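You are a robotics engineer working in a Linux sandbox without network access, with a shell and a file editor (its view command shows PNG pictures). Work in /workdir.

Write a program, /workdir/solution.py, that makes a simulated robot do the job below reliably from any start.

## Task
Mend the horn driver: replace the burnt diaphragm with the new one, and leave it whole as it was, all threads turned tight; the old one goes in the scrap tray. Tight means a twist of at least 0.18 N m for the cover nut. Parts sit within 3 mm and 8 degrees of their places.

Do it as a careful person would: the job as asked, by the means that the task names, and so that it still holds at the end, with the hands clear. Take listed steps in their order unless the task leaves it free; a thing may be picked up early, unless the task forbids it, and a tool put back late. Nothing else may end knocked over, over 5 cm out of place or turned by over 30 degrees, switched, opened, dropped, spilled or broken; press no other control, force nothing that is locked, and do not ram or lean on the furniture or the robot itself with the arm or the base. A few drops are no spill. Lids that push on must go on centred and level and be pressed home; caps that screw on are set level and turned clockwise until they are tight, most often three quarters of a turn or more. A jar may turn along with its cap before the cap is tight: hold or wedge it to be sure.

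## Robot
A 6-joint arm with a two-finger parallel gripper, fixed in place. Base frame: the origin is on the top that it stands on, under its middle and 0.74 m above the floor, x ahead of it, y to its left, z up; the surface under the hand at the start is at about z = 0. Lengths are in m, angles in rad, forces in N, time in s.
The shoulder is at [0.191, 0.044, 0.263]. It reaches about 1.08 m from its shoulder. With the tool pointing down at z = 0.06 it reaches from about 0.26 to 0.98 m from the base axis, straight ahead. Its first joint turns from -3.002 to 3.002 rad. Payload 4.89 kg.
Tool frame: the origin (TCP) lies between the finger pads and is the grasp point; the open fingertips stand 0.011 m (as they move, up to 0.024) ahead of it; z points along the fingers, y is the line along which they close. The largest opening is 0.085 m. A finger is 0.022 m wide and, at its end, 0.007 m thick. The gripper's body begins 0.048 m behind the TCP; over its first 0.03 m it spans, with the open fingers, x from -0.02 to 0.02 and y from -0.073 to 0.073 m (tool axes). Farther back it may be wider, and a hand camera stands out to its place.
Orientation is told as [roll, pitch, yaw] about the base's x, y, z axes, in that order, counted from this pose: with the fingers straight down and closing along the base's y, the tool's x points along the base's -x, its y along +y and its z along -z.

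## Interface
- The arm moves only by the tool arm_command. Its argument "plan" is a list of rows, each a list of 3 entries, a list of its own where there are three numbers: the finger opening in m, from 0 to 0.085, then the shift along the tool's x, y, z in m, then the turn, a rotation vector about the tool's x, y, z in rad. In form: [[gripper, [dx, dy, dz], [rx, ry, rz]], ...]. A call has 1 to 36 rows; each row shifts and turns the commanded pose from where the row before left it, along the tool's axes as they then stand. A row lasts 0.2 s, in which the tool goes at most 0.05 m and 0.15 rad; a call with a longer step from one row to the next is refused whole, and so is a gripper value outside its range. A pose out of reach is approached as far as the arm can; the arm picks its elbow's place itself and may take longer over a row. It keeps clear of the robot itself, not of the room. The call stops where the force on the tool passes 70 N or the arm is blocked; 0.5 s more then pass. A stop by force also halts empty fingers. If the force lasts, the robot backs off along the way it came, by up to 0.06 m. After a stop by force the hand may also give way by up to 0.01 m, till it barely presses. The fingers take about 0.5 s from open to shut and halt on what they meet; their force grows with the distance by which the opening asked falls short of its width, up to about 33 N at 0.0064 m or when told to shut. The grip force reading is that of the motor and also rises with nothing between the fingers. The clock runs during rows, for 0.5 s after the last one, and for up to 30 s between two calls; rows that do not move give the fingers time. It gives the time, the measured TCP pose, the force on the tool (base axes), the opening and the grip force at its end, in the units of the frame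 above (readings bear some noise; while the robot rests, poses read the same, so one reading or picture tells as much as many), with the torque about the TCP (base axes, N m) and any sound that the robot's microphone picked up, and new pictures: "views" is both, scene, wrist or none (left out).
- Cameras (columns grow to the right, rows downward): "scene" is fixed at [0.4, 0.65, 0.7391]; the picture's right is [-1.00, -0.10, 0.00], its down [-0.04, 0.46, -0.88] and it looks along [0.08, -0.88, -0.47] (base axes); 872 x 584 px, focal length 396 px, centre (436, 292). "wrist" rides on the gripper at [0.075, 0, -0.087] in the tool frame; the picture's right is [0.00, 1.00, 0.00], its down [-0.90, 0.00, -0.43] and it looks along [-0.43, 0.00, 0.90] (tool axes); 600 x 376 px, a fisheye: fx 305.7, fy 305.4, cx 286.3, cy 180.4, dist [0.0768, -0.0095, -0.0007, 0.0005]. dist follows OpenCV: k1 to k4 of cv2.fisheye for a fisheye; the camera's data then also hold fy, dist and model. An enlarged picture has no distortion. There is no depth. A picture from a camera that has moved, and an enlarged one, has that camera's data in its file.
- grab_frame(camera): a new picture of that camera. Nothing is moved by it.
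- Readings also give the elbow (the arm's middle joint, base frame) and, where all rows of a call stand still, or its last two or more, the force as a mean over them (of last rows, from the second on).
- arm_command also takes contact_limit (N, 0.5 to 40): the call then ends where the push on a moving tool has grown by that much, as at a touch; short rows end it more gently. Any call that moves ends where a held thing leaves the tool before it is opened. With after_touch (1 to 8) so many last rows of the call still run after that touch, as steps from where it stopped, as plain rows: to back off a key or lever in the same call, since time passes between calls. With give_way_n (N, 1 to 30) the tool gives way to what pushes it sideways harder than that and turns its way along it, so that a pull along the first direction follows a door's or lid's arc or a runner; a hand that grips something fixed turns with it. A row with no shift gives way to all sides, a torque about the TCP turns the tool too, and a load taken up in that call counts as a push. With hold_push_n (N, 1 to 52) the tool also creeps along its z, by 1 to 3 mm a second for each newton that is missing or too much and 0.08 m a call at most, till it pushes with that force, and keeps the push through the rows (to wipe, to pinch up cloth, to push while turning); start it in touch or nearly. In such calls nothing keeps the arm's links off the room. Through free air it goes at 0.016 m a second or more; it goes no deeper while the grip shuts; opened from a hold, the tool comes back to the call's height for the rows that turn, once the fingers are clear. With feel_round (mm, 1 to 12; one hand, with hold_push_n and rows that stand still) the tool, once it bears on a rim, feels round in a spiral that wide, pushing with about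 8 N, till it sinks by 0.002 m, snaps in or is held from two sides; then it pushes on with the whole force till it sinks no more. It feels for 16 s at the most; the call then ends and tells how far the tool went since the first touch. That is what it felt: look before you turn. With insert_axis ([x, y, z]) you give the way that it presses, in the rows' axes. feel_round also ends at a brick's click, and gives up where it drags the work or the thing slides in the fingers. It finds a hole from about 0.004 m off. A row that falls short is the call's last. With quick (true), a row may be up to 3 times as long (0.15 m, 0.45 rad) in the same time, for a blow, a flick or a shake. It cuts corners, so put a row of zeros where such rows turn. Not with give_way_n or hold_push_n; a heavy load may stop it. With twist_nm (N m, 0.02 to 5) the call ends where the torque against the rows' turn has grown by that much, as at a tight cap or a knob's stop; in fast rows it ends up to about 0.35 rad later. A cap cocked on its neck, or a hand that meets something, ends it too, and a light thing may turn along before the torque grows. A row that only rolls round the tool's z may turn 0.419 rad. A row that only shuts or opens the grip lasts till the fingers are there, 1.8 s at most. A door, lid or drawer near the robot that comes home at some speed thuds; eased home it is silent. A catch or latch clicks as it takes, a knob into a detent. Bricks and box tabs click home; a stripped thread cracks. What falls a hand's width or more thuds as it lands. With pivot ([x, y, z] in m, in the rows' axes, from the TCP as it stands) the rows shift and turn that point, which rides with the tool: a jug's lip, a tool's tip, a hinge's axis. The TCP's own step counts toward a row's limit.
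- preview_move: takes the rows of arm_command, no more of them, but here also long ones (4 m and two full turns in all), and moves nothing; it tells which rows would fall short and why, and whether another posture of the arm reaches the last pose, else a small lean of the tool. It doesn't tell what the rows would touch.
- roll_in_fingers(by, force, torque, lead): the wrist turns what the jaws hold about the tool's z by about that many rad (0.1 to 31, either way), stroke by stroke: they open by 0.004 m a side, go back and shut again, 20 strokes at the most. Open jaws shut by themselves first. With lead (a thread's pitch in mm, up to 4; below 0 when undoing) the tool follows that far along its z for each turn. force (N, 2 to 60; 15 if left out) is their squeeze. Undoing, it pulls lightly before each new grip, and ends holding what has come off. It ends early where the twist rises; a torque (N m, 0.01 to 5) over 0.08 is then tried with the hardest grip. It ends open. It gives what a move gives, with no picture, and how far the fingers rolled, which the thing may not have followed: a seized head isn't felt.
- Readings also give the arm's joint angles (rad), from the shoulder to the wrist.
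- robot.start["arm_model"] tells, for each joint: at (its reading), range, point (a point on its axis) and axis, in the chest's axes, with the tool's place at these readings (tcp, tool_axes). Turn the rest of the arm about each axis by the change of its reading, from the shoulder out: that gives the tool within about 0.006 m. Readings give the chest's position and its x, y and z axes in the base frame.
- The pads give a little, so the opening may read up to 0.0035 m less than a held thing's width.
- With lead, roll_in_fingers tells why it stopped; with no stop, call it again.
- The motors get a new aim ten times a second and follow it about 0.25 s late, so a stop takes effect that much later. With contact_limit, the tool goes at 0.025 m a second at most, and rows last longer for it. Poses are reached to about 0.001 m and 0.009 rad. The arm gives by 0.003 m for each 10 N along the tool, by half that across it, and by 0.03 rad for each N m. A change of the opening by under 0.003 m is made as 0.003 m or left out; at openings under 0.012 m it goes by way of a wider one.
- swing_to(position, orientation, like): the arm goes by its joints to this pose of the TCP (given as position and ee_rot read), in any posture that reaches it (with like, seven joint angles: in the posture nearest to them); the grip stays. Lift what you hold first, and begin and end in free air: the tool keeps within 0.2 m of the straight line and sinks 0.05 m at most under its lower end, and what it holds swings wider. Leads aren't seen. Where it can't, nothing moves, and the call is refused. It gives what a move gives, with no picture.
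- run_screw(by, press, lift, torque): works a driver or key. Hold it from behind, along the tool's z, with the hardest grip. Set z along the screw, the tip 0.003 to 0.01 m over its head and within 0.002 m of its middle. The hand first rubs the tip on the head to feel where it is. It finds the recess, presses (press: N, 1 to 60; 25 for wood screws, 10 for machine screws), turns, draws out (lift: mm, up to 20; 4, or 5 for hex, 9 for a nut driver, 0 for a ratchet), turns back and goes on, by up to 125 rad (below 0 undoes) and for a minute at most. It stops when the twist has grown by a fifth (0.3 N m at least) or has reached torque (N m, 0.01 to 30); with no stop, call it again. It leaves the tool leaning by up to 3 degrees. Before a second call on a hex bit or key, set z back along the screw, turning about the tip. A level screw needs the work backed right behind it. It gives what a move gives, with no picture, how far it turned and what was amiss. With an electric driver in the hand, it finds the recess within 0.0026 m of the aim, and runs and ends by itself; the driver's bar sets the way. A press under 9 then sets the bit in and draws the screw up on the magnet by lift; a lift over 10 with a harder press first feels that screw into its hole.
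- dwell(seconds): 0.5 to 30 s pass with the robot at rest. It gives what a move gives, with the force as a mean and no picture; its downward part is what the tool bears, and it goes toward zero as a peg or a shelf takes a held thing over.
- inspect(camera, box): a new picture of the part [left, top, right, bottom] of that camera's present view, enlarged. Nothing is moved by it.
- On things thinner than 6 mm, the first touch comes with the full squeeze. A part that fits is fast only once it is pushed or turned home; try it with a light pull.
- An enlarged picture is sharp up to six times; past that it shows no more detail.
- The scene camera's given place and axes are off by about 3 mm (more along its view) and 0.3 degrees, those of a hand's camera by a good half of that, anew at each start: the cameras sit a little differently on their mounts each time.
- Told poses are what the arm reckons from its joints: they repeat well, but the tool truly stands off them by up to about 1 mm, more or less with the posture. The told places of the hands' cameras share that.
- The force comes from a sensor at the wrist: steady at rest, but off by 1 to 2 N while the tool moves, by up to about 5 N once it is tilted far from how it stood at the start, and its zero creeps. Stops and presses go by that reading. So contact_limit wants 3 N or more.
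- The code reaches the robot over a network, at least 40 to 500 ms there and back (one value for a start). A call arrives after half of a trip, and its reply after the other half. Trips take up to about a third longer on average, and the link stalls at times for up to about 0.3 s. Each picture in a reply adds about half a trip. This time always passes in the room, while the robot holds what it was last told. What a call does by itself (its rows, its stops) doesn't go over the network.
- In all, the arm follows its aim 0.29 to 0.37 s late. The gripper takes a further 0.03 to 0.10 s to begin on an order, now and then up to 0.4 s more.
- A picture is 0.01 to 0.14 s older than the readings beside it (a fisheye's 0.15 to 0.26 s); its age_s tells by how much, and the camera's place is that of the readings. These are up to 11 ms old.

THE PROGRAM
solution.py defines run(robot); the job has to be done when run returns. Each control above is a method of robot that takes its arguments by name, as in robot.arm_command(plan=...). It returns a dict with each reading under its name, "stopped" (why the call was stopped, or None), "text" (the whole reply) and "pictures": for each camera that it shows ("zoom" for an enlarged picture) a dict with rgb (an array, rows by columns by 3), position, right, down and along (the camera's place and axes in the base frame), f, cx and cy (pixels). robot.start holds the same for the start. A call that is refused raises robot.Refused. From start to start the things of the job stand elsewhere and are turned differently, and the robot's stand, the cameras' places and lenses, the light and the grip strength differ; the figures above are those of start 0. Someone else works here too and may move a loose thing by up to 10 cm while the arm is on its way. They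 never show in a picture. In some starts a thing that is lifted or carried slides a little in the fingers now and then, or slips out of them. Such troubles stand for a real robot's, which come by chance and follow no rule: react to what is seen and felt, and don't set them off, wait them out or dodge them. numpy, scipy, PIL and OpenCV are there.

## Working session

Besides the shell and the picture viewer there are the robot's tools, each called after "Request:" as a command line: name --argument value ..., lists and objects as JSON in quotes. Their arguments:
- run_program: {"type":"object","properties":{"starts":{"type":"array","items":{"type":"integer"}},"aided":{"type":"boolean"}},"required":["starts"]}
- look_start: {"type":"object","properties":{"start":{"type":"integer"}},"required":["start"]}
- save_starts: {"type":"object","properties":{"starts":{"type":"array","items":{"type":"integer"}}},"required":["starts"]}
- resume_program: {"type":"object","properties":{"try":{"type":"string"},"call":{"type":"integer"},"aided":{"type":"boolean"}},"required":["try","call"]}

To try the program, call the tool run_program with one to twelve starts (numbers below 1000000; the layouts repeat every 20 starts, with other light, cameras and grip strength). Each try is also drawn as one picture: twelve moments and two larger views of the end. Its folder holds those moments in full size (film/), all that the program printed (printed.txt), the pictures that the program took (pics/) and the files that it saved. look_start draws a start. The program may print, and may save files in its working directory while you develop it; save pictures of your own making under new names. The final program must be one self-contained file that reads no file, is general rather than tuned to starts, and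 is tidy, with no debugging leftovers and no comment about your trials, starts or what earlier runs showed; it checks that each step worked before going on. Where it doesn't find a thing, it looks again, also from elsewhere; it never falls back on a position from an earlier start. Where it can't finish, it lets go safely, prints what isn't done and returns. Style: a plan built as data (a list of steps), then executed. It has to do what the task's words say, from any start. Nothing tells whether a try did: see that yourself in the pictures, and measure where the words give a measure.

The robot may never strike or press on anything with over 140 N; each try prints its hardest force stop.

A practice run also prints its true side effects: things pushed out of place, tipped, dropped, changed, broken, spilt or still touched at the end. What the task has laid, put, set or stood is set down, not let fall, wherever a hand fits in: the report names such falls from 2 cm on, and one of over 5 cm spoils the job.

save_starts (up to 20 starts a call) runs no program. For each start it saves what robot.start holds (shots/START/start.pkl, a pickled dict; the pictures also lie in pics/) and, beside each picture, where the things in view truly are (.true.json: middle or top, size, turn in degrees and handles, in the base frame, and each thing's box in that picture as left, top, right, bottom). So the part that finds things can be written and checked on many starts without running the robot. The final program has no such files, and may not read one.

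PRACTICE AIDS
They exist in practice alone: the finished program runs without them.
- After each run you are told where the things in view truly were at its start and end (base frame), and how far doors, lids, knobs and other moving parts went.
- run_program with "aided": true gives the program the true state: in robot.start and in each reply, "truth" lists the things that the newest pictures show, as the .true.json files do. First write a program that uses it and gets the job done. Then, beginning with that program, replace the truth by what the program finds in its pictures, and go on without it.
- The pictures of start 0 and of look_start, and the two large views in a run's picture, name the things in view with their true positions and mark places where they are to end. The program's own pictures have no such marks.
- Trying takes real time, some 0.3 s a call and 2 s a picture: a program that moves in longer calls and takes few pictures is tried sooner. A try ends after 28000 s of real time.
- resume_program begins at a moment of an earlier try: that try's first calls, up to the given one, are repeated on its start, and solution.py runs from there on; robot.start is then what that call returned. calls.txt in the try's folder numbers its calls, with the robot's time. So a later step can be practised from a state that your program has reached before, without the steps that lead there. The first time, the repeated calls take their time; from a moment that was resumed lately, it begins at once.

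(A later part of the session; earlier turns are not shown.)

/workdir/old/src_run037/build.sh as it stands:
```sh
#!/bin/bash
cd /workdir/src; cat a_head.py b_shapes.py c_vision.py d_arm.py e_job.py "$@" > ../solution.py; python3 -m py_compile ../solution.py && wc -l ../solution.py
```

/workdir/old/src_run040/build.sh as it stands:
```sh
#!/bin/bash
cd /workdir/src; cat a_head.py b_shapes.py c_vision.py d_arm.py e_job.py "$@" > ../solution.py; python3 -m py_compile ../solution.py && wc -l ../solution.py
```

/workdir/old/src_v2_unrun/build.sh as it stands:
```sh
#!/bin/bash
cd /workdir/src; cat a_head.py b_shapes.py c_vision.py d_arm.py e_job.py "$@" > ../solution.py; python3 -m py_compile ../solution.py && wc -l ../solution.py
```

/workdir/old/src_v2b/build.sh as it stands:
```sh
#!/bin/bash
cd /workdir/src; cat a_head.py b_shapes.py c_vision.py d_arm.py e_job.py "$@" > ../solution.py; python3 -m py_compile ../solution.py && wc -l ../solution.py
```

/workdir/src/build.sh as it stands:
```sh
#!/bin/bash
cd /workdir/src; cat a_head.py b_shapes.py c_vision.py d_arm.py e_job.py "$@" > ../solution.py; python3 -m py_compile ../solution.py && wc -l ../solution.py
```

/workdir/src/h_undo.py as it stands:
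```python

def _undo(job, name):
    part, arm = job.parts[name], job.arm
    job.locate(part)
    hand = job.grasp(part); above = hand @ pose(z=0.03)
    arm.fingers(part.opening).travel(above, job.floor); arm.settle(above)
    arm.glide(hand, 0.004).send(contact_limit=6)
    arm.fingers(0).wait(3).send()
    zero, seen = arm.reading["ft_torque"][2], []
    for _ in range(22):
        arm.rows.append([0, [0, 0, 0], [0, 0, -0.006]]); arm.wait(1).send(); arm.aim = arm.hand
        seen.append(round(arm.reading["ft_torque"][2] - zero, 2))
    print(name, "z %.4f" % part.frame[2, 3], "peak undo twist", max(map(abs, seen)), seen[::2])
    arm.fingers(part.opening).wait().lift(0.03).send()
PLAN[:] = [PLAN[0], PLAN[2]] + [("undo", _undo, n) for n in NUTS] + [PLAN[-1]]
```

View /workdir/runs/048_start283422/film.png

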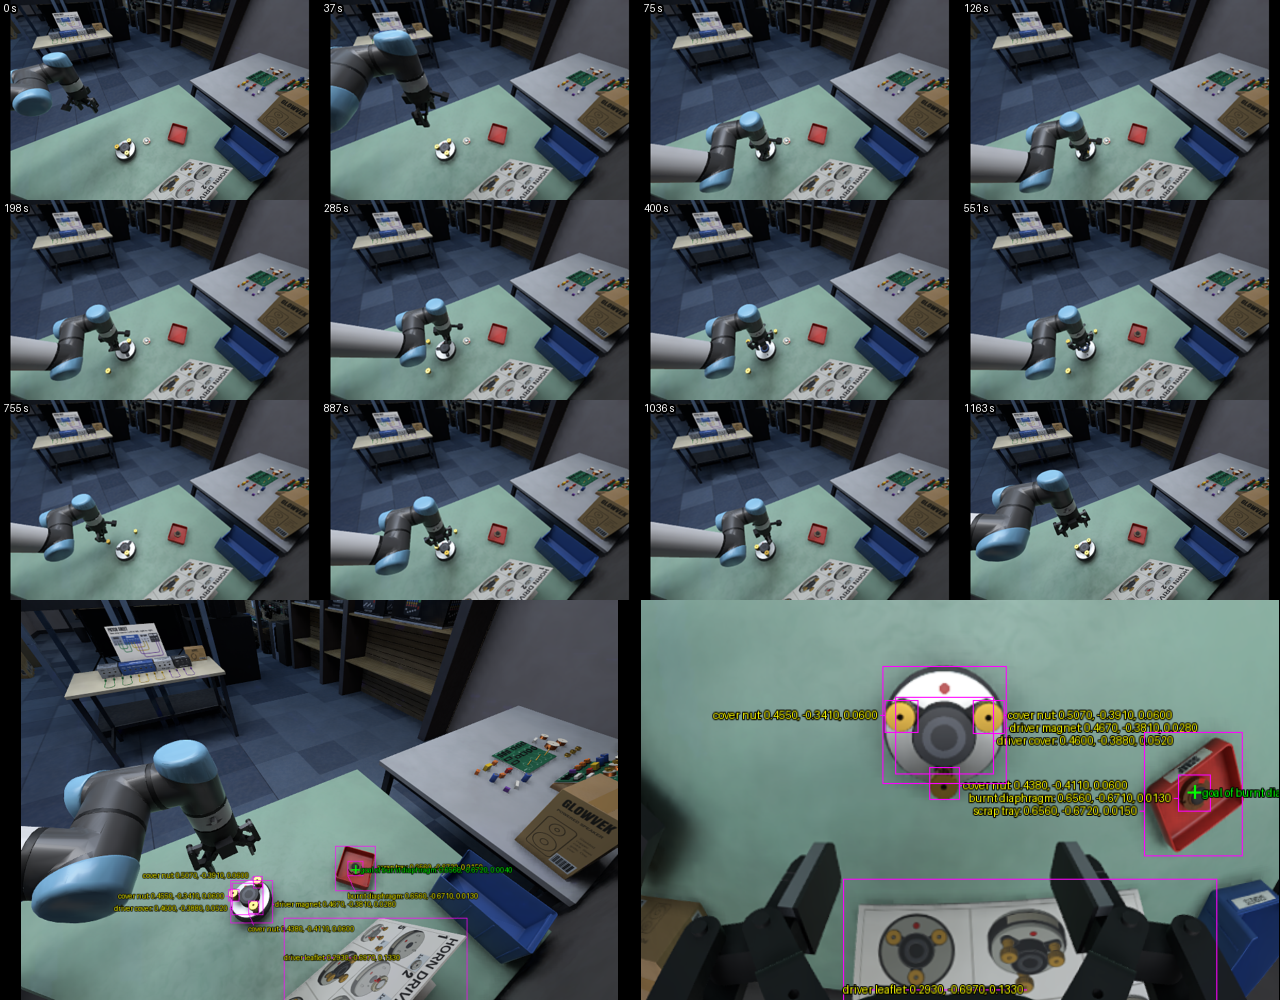

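```bash
cd /workdir; cat >> src/h_undo.py <<'E'
_run = run
def run(robot):
    robot.start["pictures"] = {c: robot.grab_frame(camera=c)["pictures"][c] for c in ("wrist", "scene")}
    _run(robot)
E
src/build.sh h_undo.py
```

```text
1535 ../solution.py
```

Request:
resume_program --try "048_start7960" --call 389

```text
start 7960: the program ran to its end; ended at 1039 s after 120 calls; force stops 0; side effects: none; picture: runs/050_start7960/film.png
truly, at the start (base frame, m): new diaphragm middle [0.446, -0.188, 0.009], turned -1.0 degrees; driver cover middle [0.389, -0.46, 0.052], turned 135.0 degrees; cover nut middle [0.366, -0.482, 0.06], turned 135.0 degrees; cover nut middle [0.437, -0.463, 0.06], turned 135.0 degrees; cover nut middle [0.385, -0.412, 0.06], turned 135.0 degrees; scrap top [0.62, -0.598, 0.004], turned 171.0 degrees; driver magnet middle [0.396, -0.453, 0.028], turned 135.0 degrees
truly, at the end (base frame, m): driver cover middle [0.389, -0.458, 0.052], turned 136.0 degrees; cover nut middle [0.366, -0.481, 0.06], turned 114.0 degrees; cover nut middle [0.436, -0.461, 0.06], turned 98.0 degrees; cover nut middle [0.384, -0.41, 0.06], turned 98.0 degrees; burnt diaphragm middle [0.619, -0.597, 0.013], turned 135.0 degrees; scrap top [0.62, -0.598, 0.004], turned 171.0 degrees; driver magnet middle [0.395, -0.451, 0.028], turned 136.0 degrees; scrap tray middle [0.62, -0.598, 0.015], turned 171.0 degrees; driver leaflet middle [0.201, -0.703, 0.133], turned 148.0 degrees
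nut 1 z 0.0449 peak undo twist 0.2 [-0.11, -0.14, -0.2, -0.08, -0.11, -0.19, -0.2, -0.12, -0.17, -0.16, -0.19]
nut 2 z 0.0451 peak undo twist 0.18 [-0.12, -0.12, 0.04, -0.04, -0.08, -0.03, -0.14, -0.14, -0.14, -0.18, -0.15]
nut 3 z 0.0452 peak undo twist 0.24 [0.02, -0.04, -0.05, -0.1, -0.1, -0.14, -0.12, -0.12, -0.22, -0.24, -0.16]
The driver is mended and the burnt diaphragm is in the scrap tray.
```

```bash
cd /workdir; ls src dev old; grep -l "undo" src/h_*.py dev/*.py runs/0*/solution.py 2>/dev/null | head; grep -il "undo\|loosen\|break" runs/0*/printed.txt | head
```

```text
dev:
brief.py
c1.py
c2.py
c3.py
drops.py
e1.py
e2.py
e3.py
e4.py
e5.py
e6.py
e7.py
e8.py
ed.py
lib0.py
m1.py
margins.py
t1.py
t10.py
t11.py
t12.py
t2.py
t3.py
t4.py
t5.py
t6.py
t7.py
t8.py
t9.py
tight.py
u.py
v.py

old:
solution_run028.py
solution_run040.py
solution_run048.py
src_run037
src_run040
src_v1
src_v2_unrun
src_v2b

src:
a_head.py
b_shapes.py
build.sh
c_vision.py
d_arm.py
e_job.py
h_drops.py
h_first.py
h_flip.py
h_hem.py
h_inject.py
h_leaf.py
h_nutlib.py
h_nuts.py
h_shift.py
h_short.py
h_slide.py
h_some.py
h_torque.py
h_two.py
h_undo.py
z_dev.py
src/h_undo.py
dev/e7.py
runs/009_start4/solution.py
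runs/025_start109/solution.py
runs/049_start7960/solution.py
runs/050_start7960/solution.py
runs/009_start4/printed.txt
runs/025_start109/printed.txt
runs/050_start7960/printed.txt
```

```bash
cd /workdir; cat src/h_torque.py; cut -c1-400 runs/025_start109/printed.txt; echo; cut -c1-250 runs/009_start4/printed.txt | tail -30; grep -h "roll " runs/046*/log.txt | sed -E 's/.*Tz/Tz/' | cut -c1-120; grep -h "twist_nm.*torque grew" runs/046*/log.txt | sed -E 's/.*Tz (\S+).*/\1/' | tr '\n' ' '
```

```text
def run(robot):
    arm = Arm(robot)
    def things():
        return robot.grab_frame(camera="wrist")["truth"]
    def nuts():
        return [t for t in things() if t["name"] == "cover nut"]
    first = nuts(); print(first[0])
    for k, nut in enumerate(first):
        def near():
            T = things()
            n = min([t for t in T if t["name"] == "cover nut"], key=lambda t: np.hypot(*np.subtract(t["centre"][:2], nut["centre"][:2])))
            return n["yaw"], [t["yaw"] for t in T if t["name"] == "driver cover"]
        goal = pose(*nut["centre"][:2], 0.0905, yaw_of(arm.hand))
        arm.fingers(0.036).glide(raised(goal, 0.04)).glide(goal, 0.01).wait(2).send()
        arm.settle(goal)
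        print("NUT", k, near())
        if k < 2:
            arm.fingers(0).wait(3).send()
            zero, y0 = arm.reading["ft_torque"][2], yaw_of(arm.hand)
            for i in range(22):
                try: arm.spin((-1, 1)[k] * (0.02 if i < 12 else 0.06)).send()
                except Trouble as t: print(t)
                print("%.1f %.2f %s %s;" % (np.degrees(wrap(yaw_of(arm.hand) - y0)), arm.reading["ft_torque"][2] - zero, near(), arm.reading.get("sound") or ""), end=" ")
            print()
        else:
            for torque in (0.2, 0.28, 0.35, 0.45, 0.6):
                arm.command("roll_in_fingers", by=1.5, torque=torque, lead=0.8)
                print(torque, near(), " | ".join(arm.reading["text"].split("\n")[-4:])[-170:])
        arm.fingers(0.036).wait(2).send()
        print("after", near())
        arm.lift(0.04).send()
tighten [0.22] nut yaw 22.0 -> 22.0
undo [-0.02, -0.16, -0.09, -0.13, -0.15, -0.08, -0.13, -0.17, -0.08, -0.13, -0.12, -0.06, -0.13, -0.1, -0.04, -0.07, -0.07, -0.03, -0.08, -0.04, -0.11, -0.06] -> 23.0
tighten [0.05, 0.17, 0.14, 0.18, 0.16, 0.13, 0.12, 0.16, 0.25] nut yaw 26.0 -> 24.0
undo [-0.09, -0.08, -0.08, -0.03, -0.02, -0.08, 0.04, -0.07, -0.01, -0.08, -0.05, -0.12, -0.11, -0.14, -0.08, -0.14, -0.16, -0.16, -0.07, -0.18, -0.16, -0.17] -> 26.0
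tighten [0.06, 0.04, 0.12, 0.2, 0.19, 0.11, 0.12, 0.1, 0.22] nut yaw 28.0 -> 26.0
undo [0.04, 0.08, -0.08, -0.03, -0.08, -0.08, -0.1, -0.11, -0.12, -0.12, -0.12, -0.06, -0.11, -0.15, -0.14, -0.09, -0.15, -0.16, -0.18, -0.17, -0.15, -0.15] -> 29.0

undo -0.02:-0.03 -0.04:-0.06 -0.07:-0.05 -0.09:-0.04 -0.12:-0.04 -0.14:-0.04 -0.17:-0.03 -0.19:-0.04
rif 15.8 fingers rolled: 1.798 | strokes: 3 | stopped: the twist at the wrist rose to the torque asked for 0.0398
undo2 -0.01:-0.16 -0.04:-0.25 -0.06:-0.27 -0.08:-0.32 -0.11:-0.30 -0.14:-0.27 -0.17:-0.28 -0.19:-0.22 -0.21:-0.23 -0.24:-0.18
redo 0.01:0.10 0.04:0.10 0.06:0.17 0.08:0.23 0.11:0.25 0.13:0.31 0.16:0.31 0.18:0.31 0.21:0.28 0.23:0.28 0.25:0.37 0.28:0.33 0.31:0.31 0.33:0.31
light 6.0 0.0261
3.007 [0.0, -0.01, -0.04] 
undo3 -0.03:-0.08 -0.05:-0.06 -0.08:-0.04 -0.10:-0.04 -0.13:-0.05 -0.15:-0.06 -0.18:-0.03 -0.20:-0.04
over 0.03:0.10 0.08:0.11 0.12:0.11 0.16:0.16 0.19:0.18 0.23:0.13 0.28:0.12 0.32:0.10 0.35:0.08 0.40:0.08 0.43:0.13 0.48:0.19 0.51:0.22 0.55:0.22 0.59:0.28 0.63:0.20 0.67:0.24 0.71:0.27 0.74:0.30 0.79:0.29 0.83:0.18 0.87:0.17
Tz 0.01 gap 0.0385 q6 -2.524 fingers rolled: 0.0 | strokes: 2 | stopped: the twist at the wrist rose to the torque asked
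Tz 0.0 gap 0.0385 q6 -2.276 fingers rolled: 0.14 | strokes: 2 | stopped: the twist at the wrist rose to the torque asked
Tz 0.0 gap 0.0385 q6 -2.251 fingers rolled: 0.14 | strokes: 2 | stopped: the twist at the wrist rose to the torque asked
Tz 0.0 gap 0.0384 q6 -2.773 fingers rolled: 0.0 | strokes: 2 | stopped: the twist at the wrist rose to the torque asked 
Tz 0.01 gap 0.0384 q6 -2.337 fingers rolled: 0.14 | strokes: 2 | stopped: the twist at the wrist rose to the torque aske
Tz -0.02 gap 0.0384 q6 -2.386 fingers rolled: 0.0 | strokes: 2 | stopped: the twist at the wrist rose to the torque aske
Tz -0.04 gap 0.0393 q6 -0.105 fingers rolled: 0.14 | strokes: 2 | stopped: the twist at the wrist rose to the torque ask
Tz -0.04 gap 0.0385 q6 -0.281 fingers rolled: 0.0 | strokes: 2 | stopped: the twist at the wrist rose to the torque aske
Tz -0.03 gap 0.0385 q6 -0.176 fingers rolled: 0.0 | strokes: 2 | stopped: the twist at the wrist rose to the torque aske
Tz 0.02 gap 0.0387 q6 -0.325 fingers rolled: 0.122 | strokes: 2 | stopped: the twist at the wrist rose to the torque ask
Tz 0.01 gap 0.0384 q6 -0.185 fingers rolled: 0.122 | strokes: 2 | stopped: the twist at the wrist rose to the torque ask
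Tz 0.03 gap 0.0384 q6 -0.164 fingers rolled: 0.017 | strokes: 2 | stopped: the twist at the wrist rose to the torque ask
-0.13 -0.08 -0.05 -0.27 -0.09 -0.31 -0.16 -0.24 -0.24 0.02 -0.18 -0.18 
```

```bash
cd /workdir; cat src/h_torque.py; cat src/build.sh; grep -n "TIGHT_NM\|twist_nm\|roll_in_fingers" src/*.py
```

```text
def run(robot):
    arm = Arm(robot)
    def things():
        return robot.grab_frame(camera="wrist")["truth"]
    def nuts():
        return [t for t in things() if t["name"] == "cover nut"]
    first = nuts(); print(first[0])
    for k, nut in enumerate(first):
        def near():
            T = things()
            n = min([t for t in T if t["name"] == "cover nut"], key=lambda t: np.hypot(*np.subtract(t["centre"][:2], nut["centre"][:2])))
            return n["yaw"], [t["yaw"] for t in T if t["name"] == "driver cover"]
        goal = pose(*nut["centre"][:2], 0.0905, yaw_of(arm.hand))
        arm.fingers(0.036).glide(raised(goal, 0.04)).glide(goal, 0.01).wait(2).send()
        arm.settle(goal)
        print("NUT", k, near())
        if k < 2:
            arm.fingers(0).wait(3).send()
            zero, y0 = arm.reading["ft_torque"][2], yaw_of(arm.hand)
            for i in range(22):
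                try: arm.spin((-1, 1)[k] * (0.02 if i < 12 else 0.06)).send()
                except Trouble as t: print(t)
                print("%.1f %.2f %s %s;" % (np.degrees(wrap(yaw_of(arm.hand) - y0)), arm.reading["ft_torque"][2] - zero, near(), arm.reading.get("sound") or ""), end=" ")
            print()
        else:
            for torque in (0.2, 0.28, 0.35, 0.45, 0.6):
                arm.command("roll_in_fingers", by=1.5, torque=torque, lead=0.8)
                print(torque, near(), " | ".join(arm.reading["text"].split("\n")[-4:])[-170:])
        arm.fingers(0.036).wait(2).send()
        print("after", near())
        arm.lift(0.04).send()
#!/bin/bash
cd /workdir/src; cat a_head.py b_shapes.py c_vision.py d_arm.py e_job.py "$@" > ../solution.py; python3 -m py_compile ../solution.py && wc -l ../solution.py
src/e_job.py:8:TIGHT_NM = (0.28, 0.22)  # the lesser twist is for a grip that slips before the greater
src/e_job.py:553:            if arm.spin(-STROKE, -STROKE / (2 * PI) * PITCH).wait().send(twist_nm=0.15):
src/e_job.py:556:        for torque in TIGHT_NM:
src/e_job.py:557:            arm.command("roll_in_fingers", by=9, torque=torque, lead=PITCH * 1000)
src/h_torque.py:28:                arm.command("roll_in_fingers", by=1.5, torque=torque, lead=0.8)
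```

```bash
cd /workdir; cat src/a_head.py src/d_arm.py
```

```text
"""Mend the horn driver: take it apart, scrap the burnt diaphragm, fit the new one, close it up.

Things are found by fitting models of their edges and colours to pictures. Poses are 4x4
matrices in the base frame. A part's origin is the middle of its foot, and its x axis points
to its red mark; the hand's heading is the side on which its camera stands.
"""
from contextlib import suppress

import cv2
import numpy as np
from scipy.optimize import least_squares
from scipy.spatial.transform import Rotation

PI = np.pi
WORLD = np.eye(4)

PLATE_Z = 0.040
STUD_TOP_Z = 0.055
STUD_RADIUS = 0.042
STUD_ANGLES = (PI, PI / 3, -PI / 3)
NUT_SEAT_Z = 0.045
PITCH = 0.0008
TRAY_FLOOR_Z = 0.004


class Trouble(Exception):
    """A step did not go as it should; it may be tried again."""


class Slipped(Exception):
    """The held part has left the fingers."""


# ---------------------------------------------------------------- geometry

def pose(x=0.0, y=0.0, z=0.0, yaw=0.0):
    c, s = np.cos(yaw), np.sin(yaw)
    return np.array([[c, -s, 0, x], [s, c, 0, y], [0, 0, 1, z], [0, 0, 0, 1.0]])


def nudge(steps):
    """Poses for rows of six numbers: a shift and a rotation vector."""
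    steps = np.asarray(steps, float)
    out = np.zeros(steps.shape[:-1] + (4, 4))
    out[..., :3, :3] = Rotation.from_rotvec(steps[..., 3:]).as_matrix()
    out[..., :3, 3] = steps[..., :3]
    out[..., 3, 3] = 1
    return out


def steps_of(frame):
    return np.r_[frame[:3, 3], Rotation.from_matrix(frame[:3, :3]).as_rotvec()]


def between(first, second):
    return np.linalg.inv(first) @ second


def carry(frame, points):
    return points @ np.swapaxes(frame[..., :3, :3], -1, -2) + frame[..., None, :3, 3]


def raised(frame, height):
    return pose(z=height) @ frame


def levelled(frame, z):
    return pose(*frame[:2, 3], z, yaw_of(frame))


def pitched(angle):
    return nudge((0, 0, 0, 0, angle, 0))


def yaw_of(frame):
    return np.arctan2(frame[1, 0], frame[0, 0])


def tilt_of(frame):
    return np.arccos(np.clip(frame[2, 2], -1, 1))


def apart(first, second):
    return np.hypot(*(first[:2, 3] - second[:2, 3]))


def wrap(angle):
    return (angle + PI) % (2 * PI) - PI


def unit(angle):
    return np.stack([np.cos(angle), np.sin(angle)], -1)


# ---------------------------------------------------------------- the arm

WIDE_OPEN = 0.085
WRIST_LIMIT = 2.98
NEAREST, FARTHEST = 0.285, 0.93
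TOOL_SIGNS = (1, -1, -1)


def finger_reach(opening):
    """How far the fingertips stand ahead of the grasp point."""
    return 0.024 - 0.013 * (opening / WIDE_OPEN) ** 2.5


class Arm:
    """Moves the hand (z up, x toward its camera). Rows are gathered, then sent together."""

    def __init__(self, robot):
        start = robot.start
        self.robot, self.rows, self.load = robot, [], None
        self.note(start)
        self.aim, self.opening = self.hand, min(self.gap, WIDE_OPEN)
        self.axis = np.add(start["chest position"], start["arm_model"]["point"][0])[:2]
        (radius, bearing), first = self.polar(self.hand), start["joint angles"][0]
        self.offset = radius * np.sin(bearing - first)
        self.roll_zero = self.roll - first + yaw_of(self.hand)

    def note(self, reading):
        self.reading, self.gap = reading, reading["finger_gap"]
        self.roll = reading["joint angles"][6]
        self.hand = pose(*reading["position"])
        self.hand[:3, :3] = Rotation.from_euler("xyz", reading["ee_rot"]).as_matrix()
        self.hand = self.hand @ pose(yaw=PI)

    def call(self, control, **arguments):
        try:
            return getattr(self.robot, control)(**arguments)
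        except self.robot.Refused as refusal:
            raise Trouble(f"{control} was refused: {refusal}") from refusal

    def command(self, control, **arguments):
        """Use a control that moves the hand by itself, and go on from where it ends."""
        self.note(self.call(control, **arguments))
        self.aim = self.hand

    def polar(self, frame):
        x, y = frame[:2, 3] - self.axis
        return np.array([np.hypot(x, y), np.arctan2(y, x)])

    def joints_at(self, frame):
        """The first joint's angle and the wrist's roll, with the hand upright in this pose."""
        radius, bearing = self.polar(frame)
        first = bearing - np.arcsin(np.clip(self.offset / radius, -1, 1))
        return np.array([first, wrap(first - yaw_of(frame) + self.roll_zero)])

    def row(self, step):
        step = np.r_[np.round(step[:3], 4), np.round(step[3:], 3)]
        self.aim = self.aim @ nudge(step)
        self.rows.append([self.opening, *(step.reshape(2, 3) * TOOL_SIGNS).tolist()])
        return self

    def wait(self, count=1):
        for _ in range(count):
            self.row(np.zeros(6))
        return self

    def fingers(self, opening):
        self.opening = round(float(min(opening, WIDE_OPEN)), 4)
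        return self.wait()

    def open_wide(self):
        if self.opening < WIDE_OPEN:
            self.fingers(WIDE_OPEN).send()

    def glide(self, goal, pace=0.04):
        start, way = self.aim, steps_of(between(self.aim, goal))
        shift, turn = np.linalg.norm(way.reshape(2, 3), axis=1)
        if shift > 1e-4 or turn > 1e-3:
            count = int(np.ceil(max(shift / pace, turn / 0.14)))
            for share in np.linspace(0, 1, count + 1)[1:]:
                self.row(steps_of(between(self.aim, start @ nudge(way * share))))
        return self

    def lift(self, height, pace=0.015):
        return self.glide(raised(self.aim, height), pace)

    def spin(self, angle, rise=0.0):
        """Roll anticlockwise about the fingers' axis, rising along it meanwhile."""
        count = int(np.ceil(abs(angle) / 0.415))
        for lift in np.diff(np.round(np.linspace(0, rise, count + 1), 4)):
            self.row(np.array([0, 0, lift, 0, 0, angle / count]))
        return self

    def send(self, **options):
        """Run the gathered rows. True if they ended at a touch or twist that was asked for."""
        rows, self.rows = self.rows, []
        end, self.aim = self.aim, self.hand
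        for first in range(0, len(rows), 36):
            self.command("arm_command", plan=rows[first:first + 36], views="none", **options)
            stop = self.reading["stopped"] or ""
            lost = self.load and ("left the tool" in stop or self.gap < self.load - 0.003)
            short = "out of reach" in self.reading["text"]
            if stop or lost or short:
                if "row's line" not in stop:
                    self.command("dwell", seconds=0.5)
                if lost:
                    self.load = None
                    raise Slipped("the part left the fingers")
                if short or not options:
                    raise Trouble(stop or "a pose is out of reach")
                return True
        self.aim = end @ nudge(0.3 * steps_of(between(end, self.hand)))
        return False

    def settle(self, goal):
        """Correct the hand's pose by its readings."""
        for _ in range(3):
            miss = steps_of(between(self.hand, goal))
            if np.all(np.abs(miss) < (0.0004, 0.0004, 0.001, 0.008, 0.008, 0.01)):
                return
            self.aim = self.aim @ nudge(0.5 * steps_of(between(self.aim, self.hand)))
            self.glide(goal, 0.01).wait().send()

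    def route(self, goal, floor):
        """Poses that lead up, round the base and down; floor(places) is the least height there."""
        start, way = self.aim, steps_of(between(self.aim, goal))
        if np.hypot(*way[:2]) < 0.005 and np.linalg.norm(way[3:]) < 0.3:
            return [goal]
        swing, roll = self.joints_at(goal) - self.joints_at(start)
        turn = swing - roll
        share = np.linspace(0, 1, int(max(apart(start, goal) / 0.019, abs(turn) / 0.13)) + 2)
        radius, bearing = np.linspace(self.polar(start), self.polar(goal), len(share)).T
        places = self.axis + np.clip(radius, NEAREST, FARTHEST)[:, None] * unit(bearing)
        spans = np.linalg.norm(places[:, None] - places, axis=2)
        level = goal[2, 3] if self.load else min(start[2, 3], goal[2, 3])
        level = start[2, 3] if start[2, 3] > 0.19 else level
        heights = np.maximum((floor(places) - spans).max(1), level)
        return [pose(*place, z, yaw_of(start) + turn * part)
                for place, z, part in zip(places, heights, share)] + [goal]

    def travel(self, goal, floor):
        *way, goal = self.route(goal, floor)
        pace = 0.028 if self.load else 0.045
        for index, frame in enumerate(way):
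            corner = index in (0, len(way) - 1) and abs(frame[2, 3] - goal[2, 3]) > 0.005
            self.glide(frame, pace).wait(int(corner))
        self.glide(goal, pace).wait(2).send()

    def reaches(self, goal, floor, then=()):
        """Whether the way to a goal, and on to further poses, is within the arm's reach."""
        way = self.route(goal, floor)
        way = [self.aim] + way[:-2:4] + way[-2:] + list(then)
        plan = [[self.opening, *(steps_of(between(*pair)).reshape(2, 3) * TOOL_SIGNS).tolist()]
                for pair in zip(way, way[1:])]
        return "every row is in reach" in self.call("preview_move", plan=plan)["text"]

    def swing(self, goal):
        """Go to a pose by the joints; where that flips the wrist, come back. True if it stays."""
        joints = self.reading["joint angles"]
        for frame in (goal, self.hand):
            self.command("swing_to", position=frame[:3, 3].tolist(), like=joints,
                         orientation=[0, 0, float(wrap(yaw_of(frame) + PI))])
            if self.reading["joint angles"][5] * joints[5] > 0:
                return frame is goal
        return False

    def stand(self, over, z, floor):
        """Look down on a place; where that is out of reach, turn the hand and stand back."""
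        for back in (0, 0.25 * z, 0.45 * z):
            for turn in (0, PI / 2, -PI / 2, PI):
                goal = levelled(over, z) @ pose(yaw=turn) @ pose(back)
                if self.reaches(goal, floor):
                    return self.travel(goal, floor)
        raise Trouble("no place to look from is in reach")


class Eye:
    """The camera on the hand."""

    def __init__(self, arm):
        self.arm, self.camera = arm, Camera()
        self.first = View(arm.robot.start["pictures"]["wrist"], self.camera).balanced()
        self.seat = between(arm.hand, self.first.told)

    def wide(self):
        reply = self.arm.call("grab_frame", camera="wrist")
        return View(reply["pictures"]["wrist"], self.camera).balanced()

    def zoom(self, frame, shape, margin=0.008):
        """An enlarged picture of a thing at this pose."""
        rim = carry(frame, halo(shape.radius + margin, shape.height)[:, :3])
        pixels = self.first.project(rim, self.arm.hand @ self.seat)
        size = np.array(self.first.rgb.shape[1::-1])
        middle = np.clip((pixels.min(0) + pixels.max(0)) / 2, 0, size)
        half = max(np.ptp(pixels, axis=0).max() / 2, 40)
        box = np.r_[np.maximum(middle - half, 0), np.minimum(middle + half, size)].astype(int)
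        reply = self.arm.call("inspect", camera="wrist", box=box.tolist())
        return View(reply["pictures"]["zoom"], self.camera)


class TableMap:
    """Where the table has been seen to be bare.

    room is each cell's distance from anything else; open leaves small things out of account.
    """

    CELL = 0.01

    def __init__(self):
        axis = np.arange(-120, 121) * self.CELL
        self.places = np.stack(np.meshgrid(axis, axis, indexing="ij"), -1)
        self.bare = np.zeros(self.places.shape[:2], np.uint8)
        self.room = self.open = np.zeros(self.bare.shape)

    def distances(self, frame):
        return np.linalg.norm(self.places - frame[:2, 3], axis=2)

    def add(self, view):
        pixels = view.project(np.dstack([self.places, np.zeros(self.bare.shape)]))
        table = view.sample(cv2.medianBlur(view.colour("table"), 5), pixels) > 0.5
        self.bare |= table & (self.distances(view.told) < 0.75)
        _, labels, stats, _ = cv2.connectedComponentsWithStats(1 - self.bare, connectivity=4)
        small = stats[labels, cv2.CC_STAT_AREA] * self.CELL ** 2 < 0.03
        self.room, self.open = (cv2.distanceTransform(mask, cv2.DIST_L2, 5) * self.CELL
                                for mask in (self.bare, self.bare | small))

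    def block(self, frame):
        self.room = np.minimum(self.room, self.distances(frame))

    def open_at(self, places):
        cells = np.round((places - self.places[0, 0]) / self.CELL).astype(int)
        return self.open[tuple(np.clip(cells, 0, len(self.open) - 1).T)]
```

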